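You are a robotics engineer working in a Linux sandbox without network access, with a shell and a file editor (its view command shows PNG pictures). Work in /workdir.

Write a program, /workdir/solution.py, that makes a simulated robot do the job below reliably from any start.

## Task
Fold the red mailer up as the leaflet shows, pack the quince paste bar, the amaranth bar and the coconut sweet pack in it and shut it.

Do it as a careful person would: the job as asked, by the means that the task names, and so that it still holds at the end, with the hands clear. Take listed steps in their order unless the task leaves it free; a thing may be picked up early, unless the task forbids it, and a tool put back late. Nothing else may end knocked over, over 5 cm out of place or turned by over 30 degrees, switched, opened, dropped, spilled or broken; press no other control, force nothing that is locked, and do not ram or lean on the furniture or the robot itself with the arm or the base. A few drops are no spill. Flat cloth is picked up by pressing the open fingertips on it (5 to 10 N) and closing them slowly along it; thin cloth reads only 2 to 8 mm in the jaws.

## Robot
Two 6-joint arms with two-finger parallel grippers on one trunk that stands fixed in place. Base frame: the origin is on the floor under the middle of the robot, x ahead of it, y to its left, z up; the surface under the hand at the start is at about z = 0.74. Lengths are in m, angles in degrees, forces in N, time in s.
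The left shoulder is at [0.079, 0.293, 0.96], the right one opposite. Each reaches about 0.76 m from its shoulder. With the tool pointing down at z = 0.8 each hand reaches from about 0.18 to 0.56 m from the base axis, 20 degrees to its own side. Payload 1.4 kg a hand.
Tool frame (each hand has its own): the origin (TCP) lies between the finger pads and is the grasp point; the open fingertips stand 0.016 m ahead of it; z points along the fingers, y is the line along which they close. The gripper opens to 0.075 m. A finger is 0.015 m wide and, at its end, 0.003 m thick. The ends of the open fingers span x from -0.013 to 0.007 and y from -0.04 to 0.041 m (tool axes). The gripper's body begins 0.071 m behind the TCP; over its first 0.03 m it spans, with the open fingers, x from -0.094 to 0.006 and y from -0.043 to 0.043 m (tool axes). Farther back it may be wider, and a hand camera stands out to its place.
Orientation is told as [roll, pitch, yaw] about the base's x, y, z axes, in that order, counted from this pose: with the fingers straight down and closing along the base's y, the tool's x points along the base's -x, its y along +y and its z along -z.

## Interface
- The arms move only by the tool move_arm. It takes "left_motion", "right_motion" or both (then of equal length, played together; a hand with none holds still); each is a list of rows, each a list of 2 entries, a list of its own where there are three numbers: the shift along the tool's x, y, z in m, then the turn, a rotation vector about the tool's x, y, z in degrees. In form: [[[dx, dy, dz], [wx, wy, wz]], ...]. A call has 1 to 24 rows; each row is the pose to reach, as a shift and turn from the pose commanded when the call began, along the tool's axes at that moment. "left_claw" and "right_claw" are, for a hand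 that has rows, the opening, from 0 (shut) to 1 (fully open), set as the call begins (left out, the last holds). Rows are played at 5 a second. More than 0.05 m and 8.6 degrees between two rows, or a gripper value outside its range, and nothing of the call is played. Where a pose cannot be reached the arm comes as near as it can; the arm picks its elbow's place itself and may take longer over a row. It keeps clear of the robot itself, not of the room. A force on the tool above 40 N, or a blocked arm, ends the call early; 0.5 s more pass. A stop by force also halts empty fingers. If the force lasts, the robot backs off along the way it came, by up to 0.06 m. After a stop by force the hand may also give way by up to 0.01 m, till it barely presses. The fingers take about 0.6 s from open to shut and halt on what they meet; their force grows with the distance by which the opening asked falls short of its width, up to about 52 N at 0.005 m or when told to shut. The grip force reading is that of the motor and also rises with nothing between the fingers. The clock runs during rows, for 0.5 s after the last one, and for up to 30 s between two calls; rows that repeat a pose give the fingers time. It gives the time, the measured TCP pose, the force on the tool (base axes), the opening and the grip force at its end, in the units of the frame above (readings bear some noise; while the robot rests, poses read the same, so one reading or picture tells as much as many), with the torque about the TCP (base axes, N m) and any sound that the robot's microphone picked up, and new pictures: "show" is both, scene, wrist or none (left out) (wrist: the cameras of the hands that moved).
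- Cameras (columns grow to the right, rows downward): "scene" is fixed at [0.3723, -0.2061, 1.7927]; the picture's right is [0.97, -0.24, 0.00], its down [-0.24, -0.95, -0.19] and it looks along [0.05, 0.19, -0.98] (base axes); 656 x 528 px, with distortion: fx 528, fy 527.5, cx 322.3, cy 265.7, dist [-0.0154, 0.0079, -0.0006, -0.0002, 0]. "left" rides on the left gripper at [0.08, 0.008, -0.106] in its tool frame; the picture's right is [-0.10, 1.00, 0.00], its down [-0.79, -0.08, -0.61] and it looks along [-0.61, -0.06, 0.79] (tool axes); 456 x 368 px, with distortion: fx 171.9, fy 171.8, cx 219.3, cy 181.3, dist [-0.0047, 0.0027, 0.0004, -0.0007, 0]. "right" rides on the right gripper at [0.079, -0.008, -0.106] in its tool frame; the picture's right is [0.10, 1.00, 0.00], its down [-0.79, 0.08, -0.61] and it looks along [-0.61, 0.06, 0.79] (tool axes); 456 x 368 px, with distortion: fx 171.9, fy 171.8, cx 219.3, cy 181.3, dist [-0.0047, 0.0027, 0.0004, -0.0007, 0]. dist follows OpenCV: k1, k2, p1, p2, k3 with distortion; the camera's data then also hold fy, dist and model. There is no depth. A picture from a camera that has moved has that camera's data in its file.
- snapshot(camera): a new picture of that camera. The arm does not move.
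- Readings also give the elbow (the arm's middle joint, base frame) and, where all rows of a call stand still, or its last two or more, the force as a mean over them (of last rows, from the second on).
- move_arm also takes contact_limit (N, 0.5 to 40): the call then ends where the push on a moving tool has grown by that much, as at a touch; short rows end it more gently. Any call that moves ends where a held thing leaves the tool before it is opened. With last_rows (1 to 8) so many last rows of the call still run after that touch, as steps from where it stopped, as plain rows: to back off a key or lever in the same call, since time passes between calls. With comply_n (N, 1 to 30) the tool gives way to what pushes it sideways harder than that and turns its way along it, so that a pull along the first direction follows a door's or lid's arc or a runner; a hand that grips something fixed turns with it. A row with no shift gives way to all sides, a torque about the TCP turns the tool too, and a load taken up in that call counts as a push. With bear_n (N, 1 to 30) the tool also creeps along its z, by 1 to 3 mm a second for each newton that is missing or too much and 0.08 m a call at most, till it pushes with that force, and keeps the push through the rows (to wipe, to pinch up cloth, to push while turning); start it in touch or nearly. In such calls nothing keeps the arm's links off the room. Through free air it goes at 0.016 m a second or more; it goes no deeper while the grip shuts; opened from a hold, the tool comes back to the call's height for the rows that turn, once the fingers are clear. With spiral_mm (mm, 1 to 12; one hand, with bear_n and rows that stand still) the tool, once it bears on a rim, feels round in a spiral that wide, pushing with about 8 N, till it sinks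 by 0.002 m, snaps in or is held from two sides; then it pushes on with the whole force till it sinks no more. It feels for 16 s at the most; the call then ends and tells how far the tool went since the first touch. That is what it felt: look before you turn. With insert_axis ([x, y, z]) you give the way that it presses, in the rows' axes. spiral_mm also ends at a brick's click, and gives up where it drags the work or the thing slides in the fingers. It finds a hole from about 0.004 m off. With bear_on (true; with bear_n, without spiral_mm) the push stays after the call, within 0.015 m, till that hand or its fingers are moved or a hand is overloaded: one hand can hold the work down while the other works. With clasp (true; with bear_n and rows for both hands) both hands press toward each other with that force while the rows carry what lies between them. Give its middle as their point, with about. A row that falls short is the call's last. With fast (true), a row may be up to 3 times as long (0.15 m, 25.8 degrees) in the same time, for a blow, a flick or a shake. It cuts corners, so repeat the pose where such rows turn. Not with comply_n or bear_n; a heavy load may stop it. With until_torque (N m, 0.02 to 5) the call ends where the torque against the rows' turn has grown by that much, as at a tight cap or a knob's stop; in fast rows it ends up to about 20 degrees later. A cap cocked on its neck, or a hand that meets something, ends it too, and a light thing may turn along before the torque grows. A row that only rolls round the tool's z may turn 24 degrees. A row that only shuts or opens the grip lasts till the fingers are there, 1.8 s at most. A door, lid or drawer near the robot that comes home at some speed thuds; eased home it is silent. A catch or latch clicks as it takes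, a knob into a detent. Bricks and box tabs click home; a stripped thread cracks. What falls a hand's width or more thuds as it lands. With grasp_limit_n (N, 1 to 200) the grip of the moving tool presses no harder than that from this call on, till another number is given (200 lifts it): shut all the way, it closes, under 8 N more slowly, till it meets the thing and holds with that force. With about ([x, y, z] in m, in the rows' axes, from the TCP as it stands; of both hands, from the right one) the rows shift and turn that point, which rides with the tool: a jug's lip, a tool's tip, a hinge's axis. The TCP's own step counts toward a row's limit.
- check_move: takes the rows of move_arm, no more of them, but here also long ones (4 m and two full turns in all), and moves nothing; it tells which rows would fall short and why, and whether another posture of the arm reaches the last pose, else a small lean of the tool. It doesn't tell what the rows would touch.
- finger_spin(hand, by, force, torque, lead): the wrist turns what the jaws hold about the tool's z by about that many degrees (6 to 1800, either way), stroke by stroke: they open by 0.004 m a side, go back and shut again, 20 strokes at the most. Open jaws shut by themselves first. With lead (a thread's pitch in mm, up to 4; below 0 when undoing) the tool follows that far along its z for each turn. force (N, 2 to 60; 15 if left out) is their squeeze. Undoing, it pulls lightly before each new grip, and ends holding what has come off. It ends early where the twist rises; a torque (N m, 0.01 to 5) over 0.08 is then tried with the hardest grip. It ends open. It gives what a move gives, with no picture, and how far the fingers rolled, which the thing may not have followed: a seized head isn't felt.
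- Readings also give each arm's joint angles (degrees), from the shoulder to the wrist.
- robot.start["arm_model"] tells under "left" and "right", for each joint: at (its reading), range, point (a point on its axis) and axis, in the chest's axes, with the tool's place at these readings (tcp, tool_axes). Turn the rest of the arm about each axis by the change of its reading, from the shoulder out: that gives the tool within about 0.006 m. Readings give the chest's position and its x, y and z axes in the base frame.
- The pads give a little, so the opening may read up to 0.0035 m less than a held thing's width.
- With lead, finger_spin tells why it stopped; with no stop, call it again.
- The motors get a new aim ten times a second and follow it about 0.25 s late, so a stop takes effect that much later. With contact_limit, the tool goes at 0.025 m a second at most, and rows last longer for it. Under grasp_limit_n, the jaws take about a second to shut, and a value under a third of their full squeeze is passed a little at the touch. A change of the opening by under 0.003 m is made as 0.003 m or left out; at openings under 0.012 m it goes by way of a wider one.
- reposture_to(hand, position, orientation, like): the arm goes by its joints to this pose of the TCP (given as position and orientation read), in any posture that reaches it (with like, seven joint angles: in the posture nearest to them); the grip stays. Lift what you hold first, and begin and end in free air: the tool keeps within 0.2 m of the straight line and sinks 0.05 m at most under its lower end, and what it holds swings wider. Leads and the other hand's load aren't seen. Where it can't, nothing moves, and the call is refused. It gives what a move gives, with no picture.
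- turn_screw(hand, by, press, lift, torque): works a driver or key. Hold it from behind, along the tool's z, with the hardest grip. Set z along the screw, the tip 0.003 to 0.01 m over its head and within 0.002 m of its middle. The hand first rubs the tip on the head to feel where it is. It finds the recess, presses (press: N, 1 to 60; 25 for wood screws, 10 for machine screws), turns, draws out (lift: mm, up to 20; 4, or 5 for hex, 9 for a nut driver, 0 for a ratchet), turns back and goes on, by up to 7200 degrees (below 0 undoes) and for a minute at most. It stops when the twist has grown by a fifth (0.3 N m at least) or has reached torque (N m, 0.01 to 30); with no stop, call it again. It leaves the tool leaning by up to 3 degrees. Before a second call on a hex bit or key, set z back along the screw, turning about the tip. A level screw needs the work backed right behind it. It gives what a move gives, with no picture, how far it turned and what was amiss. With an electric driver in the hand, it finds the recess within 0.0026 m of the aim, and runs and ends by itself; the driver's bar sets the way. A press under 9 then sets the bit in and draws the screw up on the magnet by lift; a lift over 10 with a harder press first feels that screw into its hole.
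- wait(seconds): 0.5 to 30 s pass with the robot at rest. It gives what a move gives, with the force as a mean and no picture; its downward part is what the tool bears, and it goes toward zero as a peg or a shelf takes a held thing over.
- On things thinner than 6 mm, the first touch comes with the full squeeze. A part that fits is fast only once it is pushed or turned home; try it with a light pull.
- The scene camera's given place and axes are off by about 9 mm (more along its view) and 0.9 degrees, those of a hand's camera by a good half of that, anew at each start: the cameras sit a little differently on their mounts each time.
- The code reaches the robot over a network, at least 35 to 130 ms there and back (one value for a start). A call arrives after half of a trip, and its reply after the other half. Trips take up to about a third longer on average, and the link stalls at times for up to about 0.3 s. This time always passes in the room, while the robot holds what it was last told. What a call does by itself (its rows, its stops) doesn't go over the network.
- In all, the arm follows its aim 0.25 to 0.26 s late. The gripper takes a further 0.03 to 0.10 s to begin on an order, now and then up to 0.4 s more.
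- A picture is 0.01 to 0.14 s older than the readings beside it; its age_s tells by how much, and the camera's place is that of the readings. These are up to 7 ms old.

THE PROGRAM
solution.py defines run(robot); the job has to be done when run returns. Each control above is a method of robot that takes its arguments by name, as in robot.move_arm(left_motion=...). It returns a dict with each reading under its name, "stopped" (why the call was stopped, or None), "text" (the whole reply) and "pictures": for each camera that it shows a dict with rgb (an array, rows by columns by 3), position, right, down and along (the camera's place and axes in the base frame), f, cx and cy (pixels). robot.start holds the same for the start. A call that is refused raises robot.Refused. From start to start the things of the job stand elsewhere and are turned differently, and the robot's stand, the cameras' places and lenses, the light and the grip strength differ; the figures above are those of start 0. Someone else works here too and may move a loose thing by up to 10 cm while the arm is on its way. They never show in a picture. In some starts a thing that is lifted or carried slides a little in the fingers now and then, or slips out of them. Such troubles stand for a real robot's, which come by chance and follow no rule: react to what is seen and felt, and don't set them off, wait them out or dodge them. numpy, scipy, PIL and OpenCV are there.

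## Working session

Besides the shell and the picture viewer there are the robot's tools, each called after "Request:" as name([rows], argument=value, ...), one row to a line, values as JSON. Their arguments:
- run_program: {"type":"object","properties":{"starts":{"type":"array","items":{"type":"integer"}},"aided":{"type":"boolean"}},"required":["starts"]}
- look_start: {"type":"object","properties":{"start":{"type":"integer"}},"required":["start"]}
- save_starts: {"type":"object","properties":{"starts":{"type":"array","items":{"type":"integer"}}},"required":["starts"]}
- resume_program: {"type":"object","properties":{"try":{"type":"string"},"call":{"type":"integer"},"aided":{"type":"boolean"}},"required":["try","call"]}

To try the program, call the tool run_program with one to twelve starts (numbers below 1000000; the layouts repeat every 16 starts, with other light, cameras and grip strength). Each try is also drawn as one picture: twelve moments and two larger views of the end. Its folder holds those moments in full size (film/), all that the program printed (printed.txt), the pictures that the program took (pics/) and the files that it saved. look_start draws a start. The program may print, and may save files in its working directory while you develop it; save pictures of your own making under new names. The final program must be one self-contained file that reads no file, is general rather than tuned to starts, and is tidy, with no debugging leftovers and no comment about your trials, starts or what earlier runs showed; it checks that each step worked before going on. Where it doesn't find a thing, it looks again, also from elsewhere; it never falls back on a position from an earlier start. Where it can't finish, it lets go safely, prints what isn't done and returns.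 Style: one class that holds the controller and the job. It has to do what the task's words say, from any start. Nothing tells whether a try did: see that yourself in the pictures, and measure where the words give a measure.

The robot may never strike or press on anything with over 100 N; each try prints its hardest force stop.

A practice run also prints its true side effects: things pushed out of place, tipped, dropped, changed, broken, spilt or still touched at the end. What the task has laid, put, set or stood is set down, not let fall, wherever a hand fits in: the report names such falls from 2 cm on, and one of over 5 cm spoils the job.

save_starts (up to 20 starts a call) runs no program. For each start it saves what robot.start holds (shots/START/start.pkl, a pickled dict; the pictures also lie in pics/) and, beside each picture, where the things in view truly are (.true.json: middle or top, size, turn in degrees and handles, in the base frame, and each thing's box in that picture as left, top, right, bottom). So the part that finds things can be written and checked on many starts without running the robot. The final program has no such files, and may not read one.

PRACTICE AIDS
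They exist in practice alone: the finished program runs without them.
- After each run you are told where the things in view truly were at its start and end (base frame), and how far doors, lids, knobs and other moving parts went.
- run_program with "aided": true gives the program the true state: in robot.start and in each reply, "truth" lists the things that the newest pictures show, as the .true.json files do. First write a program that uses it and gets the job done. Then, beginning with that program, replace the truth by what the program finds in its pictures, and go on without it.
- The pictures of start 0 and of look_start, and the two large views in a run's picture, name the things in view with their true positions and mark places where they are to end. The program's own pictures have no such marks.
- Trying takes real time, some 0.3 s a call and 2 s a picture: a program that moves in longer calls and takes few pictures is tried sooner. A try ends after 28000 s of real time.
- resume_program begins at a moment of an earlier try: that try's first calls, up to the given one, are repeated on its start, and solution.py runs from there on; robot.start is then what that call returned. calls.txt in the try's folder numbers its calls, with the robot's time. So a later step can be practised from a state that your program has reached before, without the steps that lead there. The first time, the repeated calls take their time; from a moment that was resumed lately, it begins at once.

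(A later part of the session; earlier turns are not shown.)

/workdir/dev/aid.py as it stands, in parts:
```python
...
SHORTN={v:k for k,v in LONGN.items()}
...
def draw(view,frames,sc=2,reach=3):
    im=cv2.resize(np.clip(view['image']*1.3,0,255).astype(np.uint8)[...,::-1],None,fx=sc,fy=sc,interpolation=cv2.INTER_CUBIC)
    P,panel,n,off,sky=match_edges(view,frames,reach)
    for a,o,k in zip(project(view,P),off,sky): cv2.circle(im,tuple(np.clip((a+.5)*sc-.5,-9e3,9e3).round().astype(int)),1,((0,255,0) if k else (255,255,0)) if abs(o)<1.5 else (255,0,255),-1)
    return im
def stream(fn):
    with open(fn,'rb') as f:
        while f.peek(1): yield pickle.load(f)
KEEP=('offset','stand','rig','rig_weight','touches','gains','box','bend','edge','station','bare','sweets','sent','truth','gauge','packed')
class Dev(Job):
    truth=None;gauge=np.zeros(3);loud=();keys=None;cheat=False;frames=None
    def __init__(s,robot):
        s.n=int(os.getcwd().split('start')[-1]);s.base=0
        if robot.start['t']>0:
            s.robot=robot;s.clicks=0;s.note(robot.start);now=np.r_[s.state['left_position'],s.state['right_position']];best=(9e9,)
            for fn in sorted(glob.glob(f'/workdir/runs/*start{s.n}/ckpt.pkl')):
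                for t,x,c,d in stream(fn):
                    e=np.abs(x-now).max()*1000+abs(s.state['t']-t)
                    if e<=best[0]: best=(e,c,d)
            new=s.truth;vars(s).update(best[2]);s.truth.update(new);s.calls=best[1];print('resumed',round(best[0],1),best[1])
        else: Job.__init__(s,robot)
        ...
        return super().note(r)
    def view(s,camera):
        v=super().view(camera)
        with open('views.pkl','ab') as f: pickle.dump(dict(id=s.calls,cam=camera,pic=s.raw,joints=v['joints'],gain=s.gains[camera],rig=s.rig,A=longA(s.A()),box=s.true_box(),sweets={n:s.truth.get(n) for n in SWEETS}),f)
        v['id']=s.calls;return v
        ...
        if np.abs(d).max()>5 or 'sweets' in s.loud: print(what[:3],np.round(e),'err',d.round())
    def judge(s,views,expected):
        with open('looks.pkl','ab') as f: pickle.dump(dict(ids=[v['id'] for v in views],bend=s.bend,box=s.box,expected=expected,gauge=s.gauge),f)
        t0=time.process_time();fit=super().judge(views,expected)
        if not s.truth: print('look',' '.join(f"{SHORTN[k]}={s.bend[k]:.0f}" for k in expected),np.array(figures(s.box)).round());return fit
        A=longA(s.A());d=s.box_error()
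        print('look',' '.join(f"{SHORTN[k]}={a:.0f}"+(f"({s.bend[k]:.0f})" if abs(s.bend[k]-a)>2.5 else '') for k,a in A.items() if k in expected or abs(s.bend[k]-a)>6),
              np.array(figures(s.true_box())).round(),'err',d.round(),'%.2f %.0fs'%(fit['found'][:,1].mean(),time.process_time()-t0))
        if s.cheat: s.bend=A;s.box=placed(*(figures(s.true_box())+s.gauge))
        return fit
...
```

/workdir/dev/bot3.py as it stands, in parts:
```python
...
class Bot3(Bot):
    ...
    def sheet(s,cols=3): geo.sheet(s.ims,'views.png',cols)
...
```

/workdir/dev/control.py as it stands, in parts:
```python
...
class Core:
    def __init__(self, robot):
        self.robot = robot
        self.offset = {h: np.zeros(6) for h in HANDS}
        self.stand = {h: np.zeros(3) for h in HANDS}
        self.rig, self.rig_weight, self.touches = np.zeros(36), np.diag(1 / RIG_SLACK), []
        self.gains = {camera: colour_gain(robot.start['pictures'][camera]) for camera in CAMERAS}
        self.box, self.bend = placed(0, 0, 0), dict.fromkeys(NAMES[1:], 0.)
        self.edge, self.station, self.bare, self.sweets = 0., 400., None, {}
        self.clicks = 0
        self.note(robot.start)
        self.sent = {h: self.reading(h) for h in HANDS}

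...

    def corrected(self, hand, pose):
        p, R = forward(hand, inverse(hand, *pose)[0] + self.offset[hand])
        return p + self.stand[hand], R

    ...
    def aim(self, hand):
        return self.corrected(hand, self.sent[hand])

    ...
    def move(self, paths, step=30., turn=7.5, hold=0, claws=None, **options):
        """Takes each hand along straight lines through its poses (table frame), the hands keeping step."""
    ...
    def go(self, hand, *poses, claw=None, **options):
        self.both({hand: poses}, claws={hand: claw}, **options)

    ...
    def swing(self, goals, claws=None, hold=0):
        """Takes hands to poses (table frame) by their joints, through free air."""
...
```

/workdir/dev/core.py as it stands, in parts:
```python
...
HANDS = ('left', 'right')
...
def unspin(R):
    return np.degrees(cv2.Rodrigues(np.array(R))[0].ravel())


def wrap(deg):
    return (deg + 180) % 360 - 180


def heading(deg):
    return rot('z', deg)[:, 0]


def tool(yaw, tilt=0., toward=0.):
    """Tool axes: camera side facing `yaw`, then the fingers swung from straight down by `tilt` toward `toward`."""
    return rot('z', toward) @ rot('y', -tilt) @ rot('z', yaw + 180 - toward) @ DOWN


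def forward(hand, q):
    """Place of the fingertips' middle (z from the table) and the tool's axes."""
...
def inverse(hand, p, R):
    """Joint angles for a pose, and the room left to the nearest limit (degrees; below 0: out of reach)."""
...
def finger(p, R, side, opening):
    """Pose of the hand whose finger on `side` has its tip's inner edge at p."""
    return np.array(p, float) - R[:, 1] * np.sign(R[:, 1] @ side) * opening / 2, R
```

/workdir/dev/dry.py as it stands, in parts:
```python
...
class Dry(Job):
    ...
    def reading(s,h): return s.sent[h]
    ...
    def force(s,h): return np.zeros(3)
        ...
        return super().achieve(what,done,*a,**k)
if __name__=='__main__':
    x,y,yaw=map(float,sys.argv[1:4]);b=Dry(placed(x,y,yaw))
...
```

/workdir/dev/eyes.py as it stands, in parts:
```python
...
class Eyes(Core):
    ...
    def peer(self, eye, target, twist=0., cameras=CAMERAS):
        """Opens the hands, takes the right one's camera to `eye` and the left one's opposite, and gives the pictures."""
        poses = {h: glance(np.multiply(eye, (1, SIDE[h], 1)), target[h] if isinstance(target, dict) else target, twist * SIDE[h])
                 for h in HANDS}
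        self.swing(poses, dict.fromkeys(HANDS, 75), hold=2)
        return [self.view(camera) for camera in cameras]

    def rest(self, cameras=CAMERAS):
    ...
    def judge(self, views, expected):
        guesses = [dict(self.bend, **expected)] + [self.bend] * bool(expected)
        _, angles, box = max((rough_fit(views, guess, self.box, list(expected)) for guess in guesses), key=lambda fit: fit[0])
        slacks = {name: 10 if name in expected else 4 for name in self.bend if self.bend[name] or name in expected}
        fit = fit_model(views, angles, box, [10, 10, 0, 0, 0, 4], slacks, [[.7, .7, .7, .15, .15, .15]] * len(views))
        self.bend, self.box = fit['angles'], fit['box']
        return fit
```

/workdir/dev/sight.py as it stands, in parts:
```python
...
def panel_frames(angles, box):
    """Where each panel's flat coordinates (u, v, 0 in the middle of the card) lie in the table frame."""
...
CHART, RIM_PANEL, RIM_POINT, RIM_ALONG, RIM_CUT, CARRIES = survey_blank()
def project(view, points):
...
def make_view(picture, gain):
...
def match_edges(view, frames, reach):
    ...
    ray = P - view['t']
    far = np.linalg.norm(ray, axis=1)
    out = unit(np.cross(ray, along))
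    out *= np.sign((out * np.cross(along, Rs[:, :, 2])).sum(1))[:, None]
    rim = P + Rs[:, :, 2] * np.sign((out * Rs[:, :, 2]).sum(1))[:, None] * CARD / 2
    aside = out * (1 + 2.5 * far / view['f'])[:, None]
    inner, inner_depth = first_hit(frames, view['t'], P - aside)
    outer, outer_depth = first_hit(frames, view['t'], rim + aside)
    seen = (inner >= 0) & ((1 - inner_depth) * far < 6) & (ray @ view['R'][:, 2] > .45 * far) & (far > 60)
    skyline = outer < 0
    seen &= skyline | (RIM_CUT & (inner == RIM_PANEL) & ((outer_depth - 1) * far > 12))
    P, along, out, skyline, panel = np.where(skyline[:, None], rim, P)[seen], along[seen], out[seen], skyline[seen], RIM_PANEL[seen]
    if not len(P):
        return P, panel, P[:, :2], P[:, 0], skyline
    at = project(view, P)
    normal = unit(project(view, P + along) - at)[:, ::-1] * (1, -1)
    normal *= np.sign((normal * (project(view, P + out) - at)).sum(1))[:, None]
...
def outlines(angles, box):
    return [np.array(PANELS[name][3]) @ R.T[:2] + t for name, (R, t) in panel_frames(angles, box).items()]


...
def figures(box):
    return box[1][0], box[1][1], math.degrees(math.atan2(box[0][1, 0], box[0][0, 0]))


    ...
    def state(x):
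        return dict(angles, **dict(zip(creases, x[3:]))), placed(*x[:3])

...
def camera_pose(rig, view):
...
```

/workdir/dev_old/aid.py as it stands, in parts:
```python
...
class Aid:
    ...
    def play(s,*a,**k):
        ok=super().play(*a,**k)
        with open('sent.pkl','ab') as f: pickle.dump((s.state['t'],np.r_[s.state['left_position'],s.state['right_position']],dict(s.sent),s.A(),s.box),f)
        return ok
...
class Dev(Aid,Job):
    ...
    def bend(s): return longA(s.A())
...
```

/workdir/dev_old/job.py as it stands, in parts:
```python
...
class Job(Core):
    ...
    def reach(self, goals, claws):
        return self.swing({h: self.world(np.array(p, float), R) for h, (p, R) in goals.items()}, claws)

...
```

Request:
resume_program(try="068_start0", call=121, aided=true)

```text
start 0: the program ran to its end; ended at 625 s after 307 calls; force stops 1, the hardest at 40 N; side effects: none; picture: runs/069_start0/film.png
truly, at the start (base frame, m): red mailer middle [0.472, -0.105, 0.741], turned 144.0 degrees; quince paste bar middle [0.359, 0.245, 0.75], turned 42.0 degrees; red mailer inside top [0.47, -0.108, 0.743], turned 144.0 degrees; amaranth bar middle [0.494, 0.198, 0.749], turned 178.0 degrees; coconut sweet pack middle [0.661, -0.349, 0.749], turned -10.0 degrees; red mailer right front ear middle [0.425, 0.036, 0.741], turned to -0.0 degrees (shut 90.0, open 0.0); red mailer right inner wall middle [0.317, 0.007, 0.741], turned to 0.0 degrees (shut 90.0, open 0.0); red mailer right wall top middle [0.343, -0.012, 0.741], turned to 0.0 degrees (shut 90.0, open 0.0); red mailer right lid wing middle [0.282, -0.184, 0.741], turned to 0.0 degrees (shut 90.0, open 0.0); red mailer right outer wall middle [0.369, -0.031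, 0.741], turned to -0.0 degrees (shut 90.0, open 0.0); red mailer right back ear middle [0.324, -0.105, 0.741], turned to 0.0 degrees (shut 90.0, open 0.0); red mailer lid middle [0.371, -0.247, 0.741], turned to -0.0 degrees (shut 90.0, open 0.0); red mailer back wall middle [0.421, -0.177, 0.741], turned to -0.0 degrees (shut 90.0, open 0.0); red mailer tuck flap middle [0.322, -0.314, 0.741], turned to -0.0 degrees (shut 90.0, open 0.0); red mailer front wall middle [0.524, -0.034, 0.741], turned to 0.0 degrees (shut 90.0, open 0.0); red mailer left lid wing middle [0.458, -0.311, 0.741], turned to 0.0 degrees (shut 90.0, open 0.0)
truly, at the end (base frame, m): red mailer middle [0.359, -0.004, 0.741], turned -85.0 degrees; coconut sweet pack middle [0.368, -0.003, 0.752], turned -88.0 degrees; red mailer left wall top middle [0.351, 0.091, 0.8], turned to 80.5 degrees (shut 90.0, open 0.0); red mailer right wall top middle [0.366, -0.099, 0.8], turned to 77.2 degrees (shut 90.0, open 0.0); red mailer left lid wing middle [0.348, 0.083, 0.792], turned to 89.1 degrees (shut 90.0, open 0.0); red mailer right lid wing middle [0.362, -0.091, 0.792], turned to 90.6 degrees (shut 90.0, open 0.0); red mailer left outer wall middle [0.351, 0.094, 0.771], turned to 89.6 degrees (shut 90.0, open 0.0); red mailer right outer wall middle [0.367, -0.102, 0.771], turned to 89.7 degrees (shut 90.0, open 0.0); red mailer left inner wall middle [0.352, 0.087, 0.772], turned to 98.7 degrees (shut 90.0, open 0.0); red mailer tuck flap middle [0.304, -0.009, 0.799], turned to 100.0 degrees (shut 90.0, open 0.0); red mailer lid middle [0.361, -0.004, 0.812], turned to 76.5 degrees (shut 90.0, open 0.0); red mailer front wall middle [0.3, -0.009, 0.77], turned to 90.1 degrees (shut 90.0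, open 0.0); red mailer back wall middle [0.417, 0.0, 0.771], turned to 90.6 degrees (shut 90.0, open 0.0)
truly, parts that move: red mailer right front ear turns from 90 (shut) to 0 (open) degrees: -0 at the start, -16.8 to 134.9 on the way, 89.5 at the end; red mailer right inner wall turns from 90 (shut) to 0 (open) degrees: 0 at the start, 0 to 110.9 on the way, 102 at the end; red mailer right wall top turns from 90 (shut) to 0 (open) degrees: 0 at the start, 0 to 83.8 on the way, 77.2 at the end; red mailer right lid wing turns from 90 (shut) to 0 (open) degrees: 0 at the start, 0 to 172 on the way, 90.6 at the end; red mailer right outer wall turns from 90 (shut) to 0 (open) degrees: -0 at the start, -0.4 to 90.4 on the way, 89.7 at the end; red mailer right back ear turns from 90 (shut) to 0 (open) degrees: 0 at the start, -78.9 to 134.5 on the way, 89.5 at the end; red mailer lid turns from 90 (shut) to 0 (open) degrees: -0 at the start, -29.5 to 76.9 on the way, 76.5 at the end; red mailer back wall turns from 90 (shut) to 0 (open) degrees: -0 at the start, -0 to 161.3 on the way, 90.6 at the end
 [367.  56. 178.] err [-0. -0. -0.] 0.97 0s
look F=6 T=9(5) [361.  57. 178.] err [ 0. -0. -0.] 0.96 0s
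look F=12 T=9(5) [356.  56. 178.] err [ 1. -0. -0.] 0.94 0s
== raise the back wall @174 t=237
   ># 180 stopped in row 4 (right hand): the force on the tool passed its limit at 40 N (the readings are from after the stop); the commande
While trying to raise the back wall: a hand was stopped.
look B=-0 L=0 lbe=0 rbe=0 [355.  51. 179.] err [-0.  1.  0.] 0.95 0s
look B=96 L=-12(-15) lbe=-45(-48) rbe=-45 [354.  48. 178.] err [ 1. -1. -0.] 0.90 0s
== raise the front wall @197 t=279
look F=82 [355.  46. 178.] err [ 0.  1. -0.] 0.96 0s
== set the box straight @211 t=307
look T=10(18) [388.   2. -91.] err [-0.  1. -0.] 0.90 0s
== fold the right ears in @221 t=324
look T=10(18) rfe=75 rbe=74 [388.   2. -91.] err [ 1. -1.  0.] 0.86 0s
== fold the left ears in @235 t=350
look T=10(18) lfe=74 lbe=73 rw=0(6) [388.   2. -91.] err [-0.  1. -0.] 0.87 0s
== lock the right side @249 t=376
   ># 275 heard: click, click
look rfe=90(83) rbe=90(77) ro=90(84) rt=78 ri=101(110) [395.   4. -89.] err [-1. -0. -0.] 0.94 0s
== lock the left side @280 t=421
   ># 302 heard: click, click
look lfe=90(82) lbe=90(74) lo=90 lt=80 li=99(47) [402.   3. -90.] err [-2. -0.  0.] 0.81 0s
look lbe=90(82) [401.   1. -89.] err [-2. -0.  0.] 0.87 0s
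qui 52,11,13 y-1 t0 | ama -375,22,8 y0 t0 | coc 393,34,10 y1 t0 | 
look lbe=90(82) [402.   1. -89.] err [-2. -0.  0.] 0.87 0s
qui 51,12,13 y-1 t0 | ama -52,7,12 y0 t0 | coc 393,33,9 y1 t0 | 
look lfe=90(83) lbe=90(81) [402.   1. -89.] err [-3.  0.  0.] 0.80 0s
qui 53,12,13 y0 t0 | ama -56,8,12 y-2 t0 | coc -2,0,12 y0 t0 | 
== set the box straight @356 t=526
look lbe=90(82) [381.  -2. -90.] err [-2.  0.  0.] 0.82 0s
== fold the right wing @365 t=538
look lfe=90(83) lbe=90(82) ro=90(83) rw=91 [380.   0. -90.] err [-1.  1.  0.] 0.85 0s
== fold the left wing @376 t=554
look lw=89 [376.  -2. -90.] err [-1.  1.  0.] 0.87 0s
== fold the tuck flap @387 t=570
look T=49(54) lfe=90(83) lbe=90(83) [377.  -0. -90.] err [-2.  0.  0.] 0.85 0s
== lower the lid @397 t=585
look L=39 ro=90(83) [377.   0. -91.] err [-1.  1.  0.] 0.83 0s
== shut the lid @409 t=601
   ># 421 right hand out of reach, approached as far as the arm can: row 3 (row 3: the arm would meet the other arm; short by 0.008 m and 4.
While trying to shut the lid: a hand was stopped.
look L=76(81) T=100(81) ro=90(76) [359.  -4. -85.] err [-3.  6.  0.] 0.75 0s
FAILED could not shut the lid
== end @425 t=624
```

```bash
cd /workdir; head -16 runs/069_start0/printed.txt | cut -c1-150; cut -c1-120 runs/069_start0/show.txt | head -34; tail -14 runs/069_start0/show.txt | sed 's/lbe.*rw=[0-9]*//' ; grep -n "421\|out of reach" runs/069_start0/calls.txt | cut -c1-400
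```

```text
resumed 0.2 121
== start the flaps @0 t=160
look F=2 T=9 [377.  53. 177.] err [-0. -0. -0.] 0.95 0s
look F=5 T=9 [374.  53. 177.] err [-0.  0. -0.] 0.97 0s
look F=5 T=9(6) [367.  56. 178.] err [-0. -0. -0.] 0.97 0s
look F=6 T=9(5) [361.  57. 178.] err [ 0. -0. -0.] 0.96 0s
look F=12 T=9(5) [356.  56. 178.] err [ 1. -0. -0.] 0.94 0s
== raise the back wall @174 t=237
   ># 180 stopped in row 4 (right hand): the force on the tool passed its limit at 40 N (the readings are from after the stop); the commande
While trying to raise the back wall: a hand was stopped.
look B=-0 L=0 lbe=0 rbe=0 [355.  51. 179.] err [-0.  1.  0.] 0.95 0s
look B=96 L=-12(-15) lbe=-45(-48) rbe=-45 [354.  48. 178.] err [ 1. -1. -0.] 0.90 0s
== raise the front wall @197 t=279
look F=82 [355.  46. 178.] err [ 0.  1. -0.] 0.96 0s
== set the box straight @211 t=307
look T=10(18) [388.   2. -91.] err [-0.  1. -0.] 0.90 0s
#124 press l(-9,-86,-1) e(21,-12,11) F(-1,-7,26) o74  |1,3,0 r-0,0,-0
#125 shut l(-8,-82,-2) e(22,-10,11) F(-2,-6,27) o64  |1,2,0 r0,0,-0
#126 rolled l(-13,-71,17) e(17,-14,15) F(-3,6,19) o46 F=2 |1,0,0 r0,0,0
#130 press r(-33,248,-4) e(-3,6,9) F(-1,5,30) o74 F=2 |5,-2,1 r-0,0,1
#131 shut r(-32,247,-3) e(-2,8,9) F(-3,5,31) o72 F=2 |5,-1,0 r-0,-0,0
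#132 rolled r(-37,232,16) e(-7,9,14) F(-2,-4,20) o50 F=2 T=9 |5,0,1 r-0,-0,0
#140 press l(-8,-86,-1) e(22,-11,11) F(-2,-6,28) o74 F=2 T=9 |1,3,0 r0,0,-0
#141 shut l(-7,-82,-1) e(23,-9,11) F(-3,-5,26) o64 F=2 T=9 |1,3,1 r0,0,-0
#142 rolled l(-12,-70,18) e(18,-14,15) F(-4,13,31) o48 F=5 T=9 |1,2,0 r-0,0,-0
#150 press l(-8,-85,-1) e(22,-11,12) F(-2,-7,26) o74 F=5 T=9 |1,3,0 r0,0,0
#151 shut l(-7,-82,-1) e(23,-10,11) F(-3,-5,26) o64 F=5 T=9 |1,2,0 r0,-0,-0
#152 rolled l(-10,-67,10) e(20,-10,8) F(-4,6,9) o15 F=5 T=9 |2,-5,1 r0,0,0
#160 press l(-8,-86,-1) e(22,-11,11) F(-3,-6,26) o74 F=5 T=9 |1,4,0 r0,0,-0
#161 shut l(-8,-81,-1) e(22,-9,11) F(-3,-5,26) o63 F=5 T=9 |1,3,0 r0,0,-0
#162 rolled l(-11,-69,15) e(19,-13,13) F(-0,1,13) o38 F=6 T=9 |2,0,0 r0,0,0
#170 press l(-9,-86,-1) e(21,-12,12) F(-2,-6,27) o74 F=6 T=9 |1,4,0 r0,0,-0
#171 shut l(-8,-82,-1) e(22,-9,11) F(-3,-5,26) o63 F=6 T=9 |1,3,0 r0,0,-0
#172 rolled l(-10,-71,16) e(20,-15,13) F(-1,6,16) o38 F=12 T=9 |1,0,0 r0,0,0
#190 mid r(2,6,121) e(2,-2,5) F(-0,2,5) o75 B=117 F=12 L=10 T=11 |-0,4,0 r-0,0,0
#190  l(1,-21,1) e(1,9,15) F(-0,-4,15) o0 B=117 F=12 L=10 T=11 |-0,4,0 r-0,0,0
#191 deep r(3,13,33) e(3,-4,15) F(0,14,20) o0 B=149 F=12 L=-11 T=10 lbe=-31 rbe=-31 |-0,4,0 r-0,-0,0
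#192 deep r(2,9,26) e(2,-4,14) F(-2,9,17) o0 B=157 F=12 L=-24 T=10 lbe=-65 rbe=-65 |-0,4,0 r-0,-0,0
#193 deep r(3,7,22) e(3,-2,14) F(0,16,23) o0 B=161 F=12 L=-30 T=10 lbe=-78 rbe=-78 |-0,4,0 r-0,-0,0
#194 top r(3,6,22) e(3,-3,14) F(-1,14,21) o0 B=161 F=12 L=-29 T=10 lbe=-79 rbe=-79 |1,3,0 r0,-0,-1
#195 off r(1,120,49) e(1,0,-1) F(-0,-0,-2) o0 B=96 F=12 L=-12 T=10 lbe=-45 rbe=-45 |1,3,0 r0,-0,-0
#204 up l(27,-50,45) e(-1,-10,-14) F(-3,-7,-1) o24 B=96 F=94 L=-12 T=10 lbe=-45 rbe=-45 |-0,0,0 r-0,-0,-0
#208 top l(27,-26,26) e(-1,-6,-5) F(1,-11,7) o0 B=96 F=142 L=-12 T=10 lbe=-45 lfe=-17 rbe=-45 rfe=-17 |-0,2,0 r0,0,0
#218 pinched r(42,-51,37) e(2,1,-1) F(-1,-3,-1) o4 B=92 F=100 L=-12 T=10 lbe=-45 lfe=-4 rbe=-45 rfe=-4 |2,3,1 r-1,0,-1
#219 turned r(39,-52,37) e(-1,-0,-1) F(-1,2,-1) o3 B=92 F=100 L=-13 T=10 lbe=-45 lfe=-4 rbe=-45 rfe=-4 |-3,2,2 r-1,0,-1
#226 hold l(-55,-11,2) e(-0,-1,6) F(-7,-5,30) o0 B=90 F=82 L=-12 T=10 lbe=-45 lfe=-4 rbe=-45 rfe=-4 |-0,0,0 r-0,0,-0
#228 front r(69,-27,28) e(1,1,-1) F(0,1,-1) o0 B=90 F=77 L=-12 T=10 lbe=-45 lfe=-4 rbe=-45 rfe=135 |0,0,0 r0,-0,-0
#232 back r(68,23,27) e(0,-1,-0) F(0,-0,1) o0 B=89 F=77 L=-12 T=10 lbe=-45 lfe=-4 rbe=134 rfe=75 |1,0,0 r0,0,-0
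#240 hold r(53,-12,4) e(-2,-2,8) F(8,-5,25) o0 B=89 F=77 L=-14 T=10 lbe=-45 lfe=-4 rbe=74 rfe=75 |0,0,0 r0,-0,0
#242 front l(-70,-29,27) e(-2,2,-5) F(-0,1,-1) o0 B=89 F=77 L=-14 T=10 lbe=-45 lfe=134 rbe=74 rfe=75 |-0,0,0 r0,0,0
#395 back r(50,76,187) e(-2,-2,2) F(-2,-0,-0) o2 B=89 F=89 L=-13 T=50  |-2,1,1 r0,-0,-1
#402 on r(10,80,194) e(0,-0,2) F(0,3,5) o0 B=89 F=89 L=-14 T=52  |0,0,-0 r0,0,-0
#403 15 r(8,19,176) e(-2,5,3) F(1,-0,2) o0 B=91 F=89 L=17 T=52  |-0,0,-0 r0,-0,0
#404 40 r(7,-30,145) e(-3,3,2) F(-0,3,2) o0 B=91 F=89 L=45 T=51  |-0,0,-0 r0,0,0
#405 55 r(7,-48,119) e(-3,5,3) F(-2,4,1) o0 B=91 F=89 L=61 T=50  |-0,-0,-0 r0,0,0
#406 68 r(9,-66,91) e(-1,-2,2) F(-0,1,1) o0 B=91 F=89 L=72 T=50  |-0,0,0 r-0,0,-0
#414 down r(6,-52,126) e(1,-0,1) F(-0,0,2) o40 B=91 F=89 L=56 T=56  |0,0,-0 r-0,0,0
#415 stop l(-13,67,3) e(-1,1,12) F(-5,5,20) o0 B=91 F=89 L=56 T=56  |0,-0,-0 r-0,0,0
#416 90 r(8,-41,114) e(2,-6,-2) F(3,-4,2) o40 B=91 F=89 L=56 T=77  |-0,4,-0 r-0,0,1
#417 110 r(8,-29,107) e(3,-9,-4) F(2,-5,3) o40 B=91 F=89 L=56 T=100  |0,4,0 r-0,0,1
#418 settled r(7,-31,102) e(4,-9,-4) F(2,-4,3) o40 B=91 F=89 L=58 T=100  |0,4,0 r-0,0,1
#418  l(-12,67,2) e(-0,1,11) F(-8,2,18) o0 B=91 F=89 L=58 T=100  |0,4,0 r-0,0,1
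#419 in r(8,-32,72) e(2,-5,-2) F(-5,-3,2) o40 B=91 F=91 L=77 T=105  |0,4,0 r-0,0,1
#420 off r(6,-77,139) e(1,-1,-2) F(-1,0,-2) o40 B=91 F=90 L=76 T=100  |0,4,0 r-1,0,2
280:280 421.2 s move_arm
281:281 421.4 s snapshot
282:282 421.6 s snapshot
283:283 421.7 s snapshot
421:421 617.6 s move_arm
```

View /workdir/runs/069_start0/film.png

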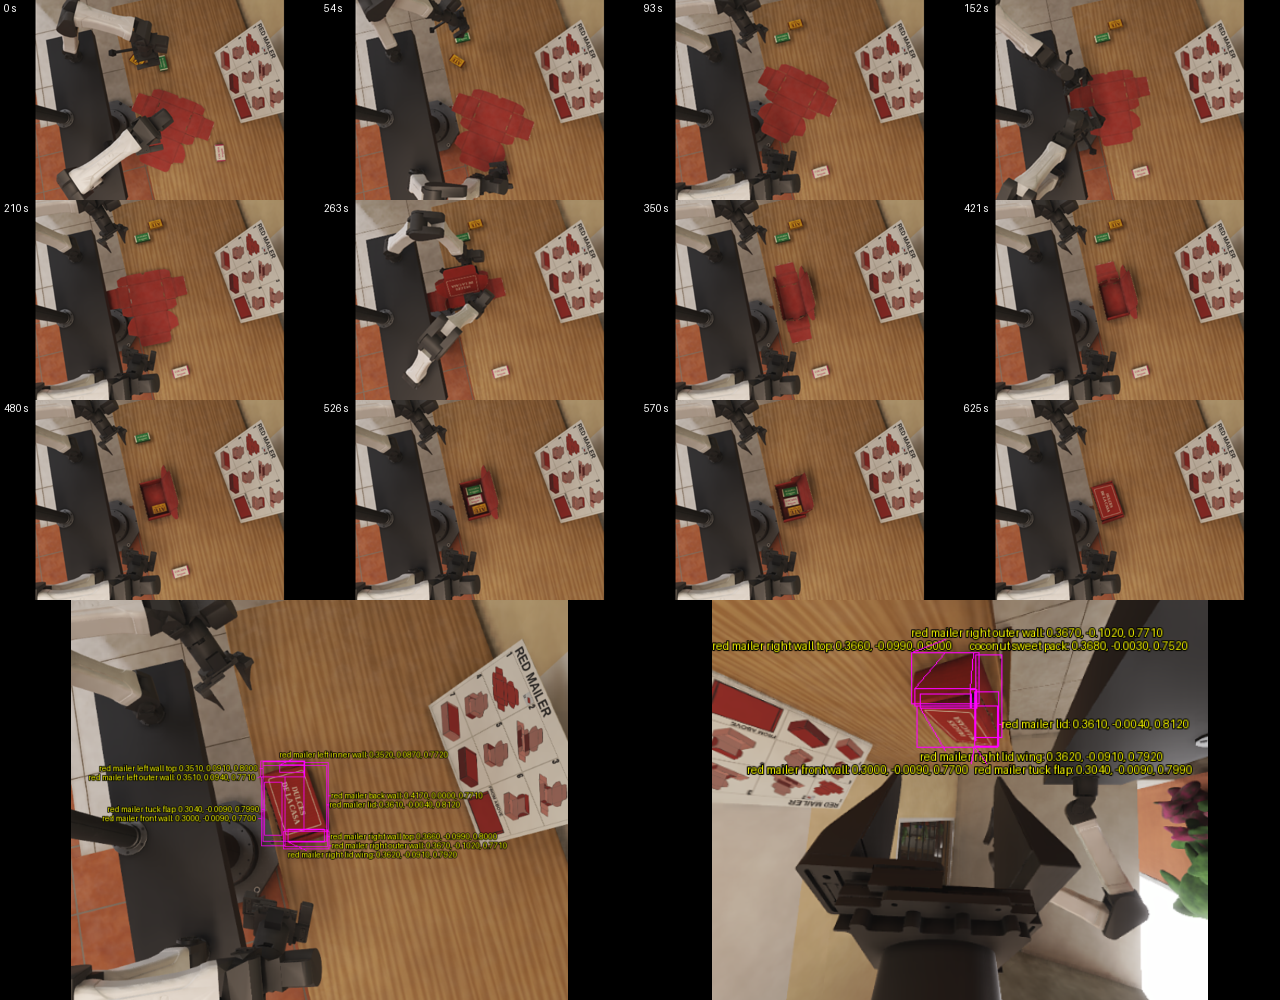

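```bash
cd /workdir; python - <<'E'
s=open('dev/aid.py').read()
s=s.replace('''    def view(s,camera):''','''    def play(s,rows,*a,**k):
        want={h:qs[-1] for h,qs in rows.items()};ok=super().play(rows,*a,**k)
        import traceback;st=[f for f in traceback.extract_stack() if f.filename.endswith(('job.py','eyes.py'))]
        l=f"  {s.calls} {st[-1].name if st else ''}:{st[-1].lineno if st else ''} "+' '.join(f"{h[0]} e{(s.box[0].T@(s.reading(h)[0]-forward(h,q)[0])).round().astype(int)} dq{(inverse(h,*s.reading(h))[0]-q).round(1)} F{(s.box[0].T@s.force(h)).round().astype(int)}" for h,q in want.items())
        with open('moves.txt','a') as f: f.write(l+'\\n')
        if 'moves' in (s.loud is True and () or s.loud): print(l)
        return ok
    def view(s,camera):''')
s=s.replace("s.calls=best[1];print('resumed',round(best[0],1),best[1])","s.calls=s.moved=best[1];print('resumed',round(best[0],1),best[1])")
s=s.replace("(s.loud is True and () or s.loud)","(() if s.loud is True else s.loud)")
open('dev/aid.py','w').write(s)
E
cat > solution.py <<'E'
import sys
sys.path.insert(0,'/workdir/dev')
from aid import *
def run(robot):
    b=Dev(robot);b.loud=('moves',)
    inward=-heading(-90)
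    def pose(tilt, reach, z): return finger(np.array([-30,-117, z]) + reach * inward, tool(0, tilt, -90), inward, 75)
    h='left'
    b.reach({h:pose(-3.5,69,45)},{h:75})
    for k in range(2): b.move({h:[b.aim(h)]},hold=2)
    b.go(h,pose(-3.5,69,12))
    b.move({h:[b.aim(h)]},hold=2)
    b.go(h,pose(-3.5,69,1),step=10)
    b.go(h,pose(-3.5,84,1),step=10)
    b.go(h,pose(-3.5,80,-10),step=10)
    b.go(h,pose(-3.5,69,45))
    print(b.state['left_joint angles'],inverse(h,*b.sent[h])[0])
E
```

```text
(no output)
```

Request:
resume_program(try="068_start0", call=121)

```text
start 0: the program ran to its end; ended at 171 s after 9 calls; force stops 0; side effects: none; picture: runs/070_start0/film.png
truly, at the start (base frame, m): red mailer middle [0.472, -0.105, 0.741], turned 144.0 degrees; quince paste bar middle [0.359, 0.245, 0.75], turned 42.0 degrees; red mailer inside top [0.47, -0.108, 0.743], turned 144.0 degrees; amaranth bar middle [0.494, 0.198, 0.749], turned 178.0 degrees; coconut sweet pack middle [0.661, -0.349, 0.749], turned -10.0 degrees; red mailer right front ear middle [0.425, 0.036, 0.741], turned to -0.0 degrees (shut 90.0, open 0.0); red mailer right inner wall middle [0.317, 0.007, 0.741], turned to 0.0 degrees (shut 90.0, open 0.0); red mailer right wall top middle [0.343, -0.012, 0.741], turned to 0.0 degrees (shut 90.0, open 0.0); red mailer right lid wing middle [0.282, -0.184, 0.741], turned to 0.0 degrees (shut 90.0, open 0.0); red mailer right outer wall middle [0.369, -0.031, 0.741], turned to -0.0 degrees (shut 90.0, open 0.0); red mailer right back ear middle [0.324, -0.105, 0.741], turned to 0.0 degrees (shut 90.0, open 0.0); red mailer lid middle [0.371, -0.247, 0.741], turned to -0.0 degrees (shut 90.0, open 0.0);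 red mailer back wall middle [0.421, -0.177, 0.741], turned to -0.0 degrees (shut 90.0, open 0.0); red mailer tuck flap middle [0.322, -0.314, 0.741], turned to -0.0 degrees (shut 90.0, open 0.0); red mailer front wall middle [0.524, -0.034, 0.741], turned to 0.0 degrees (shut 90.0, open 0.0); red mailer left lid wing middle [0.458, -0.311, 0.741], turned to 0.0 degrees (shut 90.0, open 0.0)
truly, at the end (base frame, m): red mailer middle [0.38, 0.05, 0.742], turned 176.0 degrees; quince paste bar middle [0.512, 0.441, 0.75], turned 92.0 degrees; red mailer inside top [0.38, 0.046, 0.743], turned 176.0 degrees; amaranth bar middle [0.419, 0.377, 0.749], turned -89.0 degrees; coconut sweet pack middle [0.439, -0.391, 0.749], turned -88.0 degrees; red mailer front wall middle [0.386, 0.138, 0.742], turned to 0.1 degrees (shut 90.0, open 0.0); red mailer left front ear middle [0.507, 0.129, 0.742], turned to 0.6 degrees (shut 90.0, open 0.0); red mailer right front ear middle [0.265, 0.145, 0.742], turned to 0.3 degrees (shut 90.0, open 0.0); red mailer left outer wall middle [0.508, 0.042, 0.742], turned to 0.1 degrees (shut 90.0, open 0.0); red mailer right outer wall middle [0.253, 0.059, 0.741], turned to -0.0 degrees (shut 90.0, open 0.0); red mailer left wall top middle [0.54, 0.039, 0.742], turned to -0.1 degrees (shut 90.0, open 0.0); red mailer back wall middle [0.374, -0.038, 0.742], turned to 0.0 degrees (shut 90.0, open 0.0); red mailer right wall top middle [0.221, 0.061, 0.741], turned to 0.0 degrees (shut 90.0, open 0.0); red mailer left inner wall middle [0.572, 0.037, 0.742], turned to -0.1 degrees (shut 90.0, open 0.0); red mailer left back ear middle [0.495, -0.044, 0.742], turned to 0.4 degrees (shut 90.0, open 0.0); red mailer right back ear middle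 [0.254, -0.028, 0.742], turned to 0.4 degrees (shut 90.0, open 0.0)
truly, parts that move: red mailer right front ear turns from 90 (shut) to 0 (open) degrees: -0 at the start, -0 to 0.3 on the way, 0.3 at the end; red mailer right inner wall turns from 90 (shut) to 0 (open) degrees: 0 at the start, 0 to 0 on the way, -0 at the end; red mailer right wall top turns from 90 (shut) to 0 (open) degrees: 0 at the start, 0 to 0 on the way, 0 at the end; red mailer right lid wing turns from 90 (shut) to 0 (open) degrees: 0 at the start, 0 to 0.3 on the way, 0.3 at the end; red mailer right outer wall turns from 90 (shut) to 0 (open) degrees: -0 at the start, -0 to -0 on the way, -0 at the end; red mailer right back ear turns from 90 (shut) to 0 (open) degrees: 0 at the start, 0 to 0.4 on the way, 0.4 at the end; red mailer lid turns from 90 (shut) to 0 (open) degrees: -0 at the start, -0 to -0 on the way, -0 at the end; red mailer back wall turns from 90 (shut) to 0 (open) degrees: -0 at the start, -0 to -0 on the way, 0 at the end
resumed 0.0 0
  1 : l e[15 -6 -3] dq[-0.   0.7  0.1  2.9  0.2 -0.6] F[ 5 -1  1]
  2 : l e[15 -5 -3] dq[-0.   0.9 -0.   3.   0.1 -0.6] F[ 3 -1  1]
  3 : l e[15 -5 -3] dq[-0.   0.9 -0.   3.   0.1 -0.6] F[ 2 -1  0]
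  4 : l e[18 -6 -2] dq[-0.   0.3  0.7  2.8  0.1 -0.6] F[2 0 2]
  5 : l e[18 -6 -3] dq[ 0.   0.4  0.8  2.8  0.1 -0.5] F[1 0 1]
  6 : l e[18 -6  2] dq[-0.1 -0.2  0.6  3.5 -0.  -0.6] F[-1  0 11]
  7 : l e[ 19 -13   3] dq[-0.4 -0.4  0.9  4.   0.8 -1.4] F[ 0 -6 12]
  8 : l e[ 22 -10  11] dq[-0.3 -1.2  0.5  5.7  0.  -1.2] F[-2 -5 27]
  9 : l e[17 -6 -5] dq[-0.   0.9  0.5  2.7  0.  -0.4] F[-1  0 -2]
[20.7, 44.0, 0.0, 87.9, 50.2, 84.9, 17.1] [20.7 43.1 87.4 47.5 84.8 17.5]
```

```bash
cd /workdir; cat > dev/rep.py <<'E'
"""offline replay of looks"""
from aid import *
import sys
def load(run):
    d=glob.glob(f'/workdir/runs/{run}*')[0];V={v['id']:v for v in stream(d+'/views.pkl')}
    return V,(list(stream(d+'/looks.pkl')) if os.path.exists(d+'/looks.pkl') else [])
def mk(l):
    v=make_view(l['pic'],l['gain']);v.update(camera=l['cam'],joints=l['joints'],id=l['id']);v['R'],v['t']=camera_pose(l['rig'],v);return v
class R_(Job):
    def __init__(s): pass
def replay(V,L,pic=None):
    b=R_();b.bend=dict(L['bend']);b.box=L['box'];views=[mk(V[i]) for i in L['ids']];fit=b.judge(views,L['expected']);T=V[L['ids'][-1]]
    d=np.array(figures(b.box))-figures(T['box'])-L['gauge'];d[2]=wrap(d[2])
    o=f"{L['ids'][0]} "+' '.join(f"{SHORTN[k]}={a:.0f}"+(f"({b.bend[k]:.0f})" if abs(b.bend[k]-a)>2.5 else '') for k,a in T['A'].items() if k in L['expected'] or abs(b.bend[k]-a)>5)+f" err{d.round(1)} {fit['found'][:,1].mean():.2f}"
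    if pic is not None:
        for v in views:
            im=draw(v,panel_frames(b.bend,b.box),3);c=project(v,np.vstack(outlines(b.bend,b.box)));c=(np.median(c,0)*3).astype(int)
            im=np.pad(im,((300,300),(320,320),(0,0)));x,y=np.clip(c,0,np.array(im.shape[1::-1])-(640,600));pic.append(im[y+40:y+560,x:x+640])
    return o,b,fit,T
if __name__=='__main__':
    for run in sys.argv[1].split(','):
        V,LL=load(run);pic=[] if len(sys.argv)>2 else None
        for L in LL:
            if pic is None or L['ids'][0] in eval(sys.argv[2]): print(replay(V,L,pic)[0])
        if pic: geo.sheet(pic,'/tmp/v.png',3)
E
cd dev; python rep.py 069 | cut -c1-100 | head -12; python rep.py 069 "(175,213,309)"
```

```text
135 F=2 T=9 err[-0.2 -0.1 -0.2] 0.95
145 F=5 T=9 err[-0.   0.  -0.1] 0.97
155 F=5 T=9(6) err[-0.1 -0.  -0.1] 0.97
165 F=6 T=9(5) err[ 0.3 -0.2 -0. ] 0.96
175 F=12 T=9(5) err[ 0.6 -0.4 -0.1] 0.94
185 B=-0 L=0 lbe=0 rbe=0 err[-0.5  0.8  0.1] 0.95
198 B=96 L=-12(-15) lbe=-45(-48) rbe=-45 err[ 0.7 -1.  -0.4] 0.90
212 F=82 err[ 0.5  1.2 -0.2] 0.96
222 T=10(18) rw=0(6) err[-0.4  0.8 -0.1] 0.90
236 T=10(18) rfe=75 rbe=74 rw=0(6) err[ 0.7 -0.6  0. ] 0.86
250 T=10(18) lfe=74 lbe=73 rw=0(6) err[-0.   0.5 -0.1] 0.87
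281 rfe=90(83) rbe=90(77) ro=90(84) rt=78 ri=101(110) err[-1.3 -0.3 -0.4] 0.94
175 F=12 T=9(5) err[ 0.6 -0.4 -0.1] 0.94
```

```bash
cd /workdir/dev; python rep.py 069 | cut -c1-100 | tail -12; python rep.py 069 "(175,222,308,310,307)"
```

```text
250 T=10(18) lfe=74 lbe=73 rw=0(6) err[-0.   0.5 -0.1] 0.87
281 rfe=90(83) rbe=90(77) ro=90(84) rt=78 ri=101(110) err[-1.3 -0.3 -0.4] 0.94
306 lfe=90(82) lbe=90(74) lo=90 lt=80 li=99(47) ro=90(84) err[-2.3 -0.5  0.2] 0.81
323 lfe=90(84) lbe=90(82) ro=90(84) ri=102(107) err[-1.7 -0.3  0.2] 0.87
340 lfe=90(84) lbe=90(82) ro=90(84) ri=102(107) err[-1.9 -0.2  0.1] 0.87
357 lfe=90(83) lbe=90(81) ro=90(84) err[-3.   0.3  0.1] 0.80
366 lfe=90(84) lbe=90(82) ro=90(84) err[-2.4  0.2  0. ] 0.82
377 lfe=90(83) lbe=90(82) lt=80(75) ro=90(83) rw=91 err[-0.9  0.5  0.3] 0.85
388 lfe=90(84) lbe=90(84) lw=89 err[-1.2  1.2  0.2] 0.87
398 T=49(54) lfe=90(83) lbe=90(83) ro=90(84) err[-2.5  0.3  0.1] 0.85
410 L=39 rfe=90(84) ro=90(83) err[-1.2  0.8  0.3] 0.83
426 L=76(81) T=100(81) lfe=90(84) lo=90(95) ro=90(76) err[-3.2  6.   0.1] 0.75
175 F=12 T=9(5) err[ 0.6 -0.4 -0.1] 0.94
222 T=10(18) rw=0(6) err[-0.4  0.8 -0.1] 0.90
```

View /tmp/v.png

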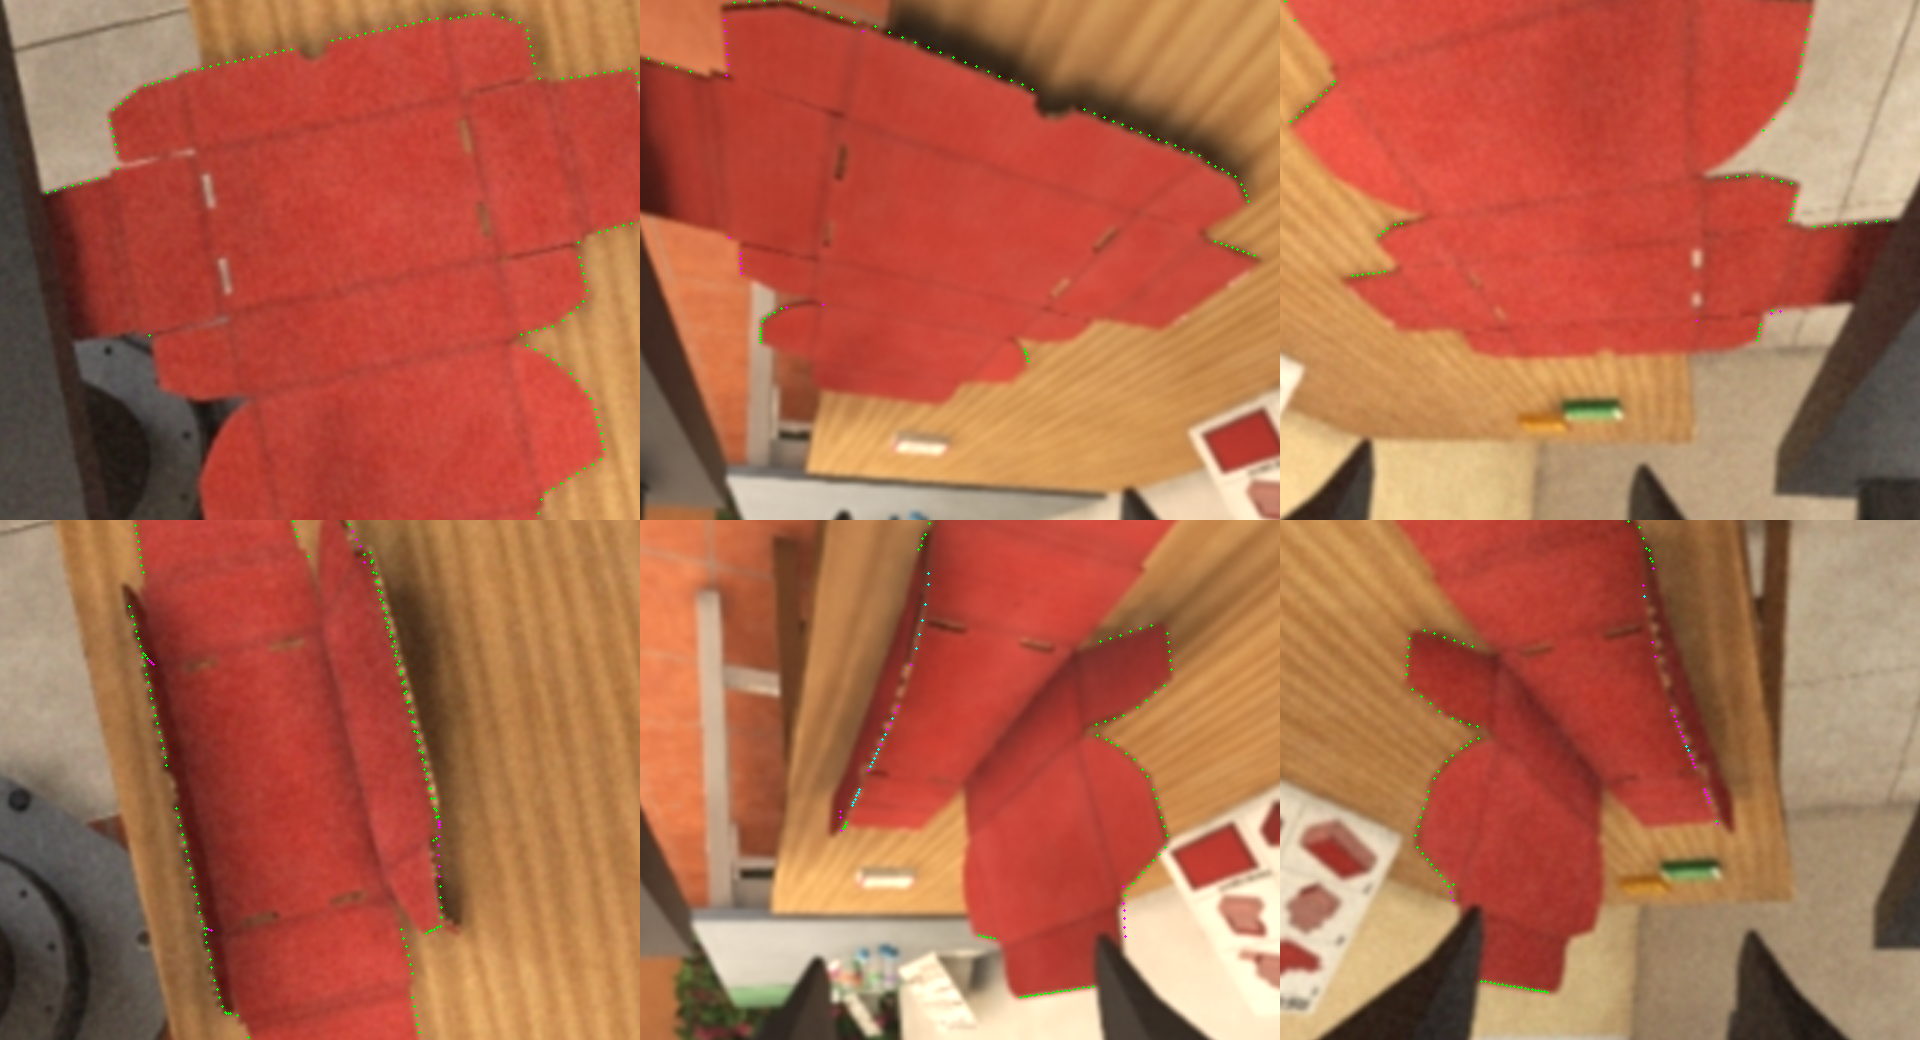

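```bash
cd /workdir/dev; python - <<'E'
s=open('sight.py').read()
s=s.replace("seen = (inner >= 0) & ((1 - inner_depth) * far < 6) & (ray","seen = ((inner == RIM_PANEL) | (inner >= 0) & ((1 - inner_depth) * far < 6)) & (ray")
open('sight.py','w').write(s)
s=open('eyes.py').read()
s=s.replace('''        self.swing(poses, dict.fromkeys(HANDS, 75), hold=2)
''','''        self.swing(poses, dict.fromkeys(HANDS, 75), hold=2)
        self.resync()
''')
s=s.replace("for name in self.bend if self.bend[name] or name in expected}","for name in self.bend\n                  if (self.bend[name] or name in expected) and name not in self.locked}")
open('eyes.py','w').write(s)
s=open('control.py').read()
s=s.replace("        self.clicks = 0\n","        self.clicks, self.locked, self.packed = 0, set(), []\n",1)
s=s.replace('''    def corrected(self''','''    def resync(self):
        """Pressing and stops shift the commanded pose. At rest in free air the readings tell where it lies."""
        for hand in HANDS:
            (p, R), (q, S) = self.reading(hand), self.sent[hand]
            if np.linalg.norm(p - q) > 2.5 or np.linalg.norm(unspin(R.T @ S)) > .8:
                self.sent[hand] = p, R

    def corrected(self''')
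open('control.py','w').write(s)
s=open('aid.py').read()
s=s.replace("'gauge','packed')","'gauge','packed','locked')").replace("truth=None;","truth=None;locked=set();packed=[];",1).replace("expected=expected,gauge=s.gauge","expected=expected,gauge=s.gauge,locked=set(s.locked)")
s=s.replace('''    def view(s,camera):''','''    def resync(s):
        o=dict(s.sent);super().resync()
        for h in HANDS:
            if o[h] is not s.sent[h]: open('moves.txt','a').write(f"resync {h} {(s.sent[h][0]-o[h][0]).round(1)}\\n")
    def view(s,camera):''')
open('aid.py','w').write(s)
s=open('rep.py').read()
s=s.replace("b.box=L['box'];","b.box=L['box'];b.locked=L.get('locked',set());")
s=s.replace("views=[mk(","""
    if 'locked' not in L:
        for h in HANDS:
            if b.bend[h+' inner']>90: b.locked|={f'{h} {n}' for n in ('outer','top','inner','front ear','back ear')}|{'front','back'}
    views=[mk(""")
open('rep.py','w').write(s)
s=open('dry.py').read()
s=s.replace("s.n=0;","s.n=0;s.locked=set();s.packed=[];")
open('dry.py','w').write(s)
E
python rep.py 069 | cut -c1-100;  python rep.py 069 "(306,398,426)"
```

```text
135 F=2 T=9 err[ 0.5  0.9 -0.2] 0.91
145 F=5 T=9 err[ 0.3  0.7 -0.1] 0.92
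155 F=5 T=9(6) err[ 0.   0.5 -0. ] 0.91
165 F=6 T=9 err[0.5 0.1 0. ] 0.92
175 F=12(9) T=9(6) err[ 0.4 -0.2 -0. ] 0.90
185 B=-0 L=0 lbe=0(-3) rbe=0 err[-0.4  0.7  0.1] 0.89
198 B=96(93) L=-12(-19) T=10(22) lbe=-45 lw=0(14) rbe=-45(-42) rw=0(7) err[ 2.5 -4.  -0.1] 0.83
212 F=82 err[ 0.5  1.1 -0.1] 0.95
222 T=10(18) err[-0.   0.1  0.1] 0.90
236 T=10(15) rfe=75 rbe=74 err[ 0.7 -0.8  0. ] 0.88
250 lfe=74 lbe=73 err[ 0.2  0.3 -0. ] 0.88
281 rfe=90(82) rbe=90(78) ro=90(84) rt=78 ri=101(88) err[-0.2  0.2 -0.3] 0.90
306 L=-13(-7) lfe=90(74) lbe=90(73) lo=90(87) lt=80(83) li=99(47) rw=0(6) err[0.2 0.2 0.2] 0.82
323  err[ 0.3  0.2 -0.1] 0.83
340  err[-0.4  0.6 -0.1] 0.83
357  err[-0.6  1.  -0.1] 0.83
366  err[-0.5  0.7 -0.2] 0.81
377 rw=91 err[ 0.2  0.3 -0.1] 0.83
388 lw=89(94) err[-0.2  1.   0.1] 0.86
398 T=49(56) err[-0.7  0.3 -0.1] 0.84
410 L=39(42) err[-1.3  0.7  0.3] 0.89
426 L=76(80) T=100(90) err[-1.8  0.9  0.3] 0.77
306 L=-13(-7) lfe=90(74) lbe=90(73) lo=90(87) lt=80(83) li=99(47) rw=0(6) err[0.2 0.2 0.2] 0.82
398 T=49(56) err[-0.7  0.3 -0.1] 0.84
426 L=76(80) T=100(90) err[-1.8  0.9  0.3] 0.77
```

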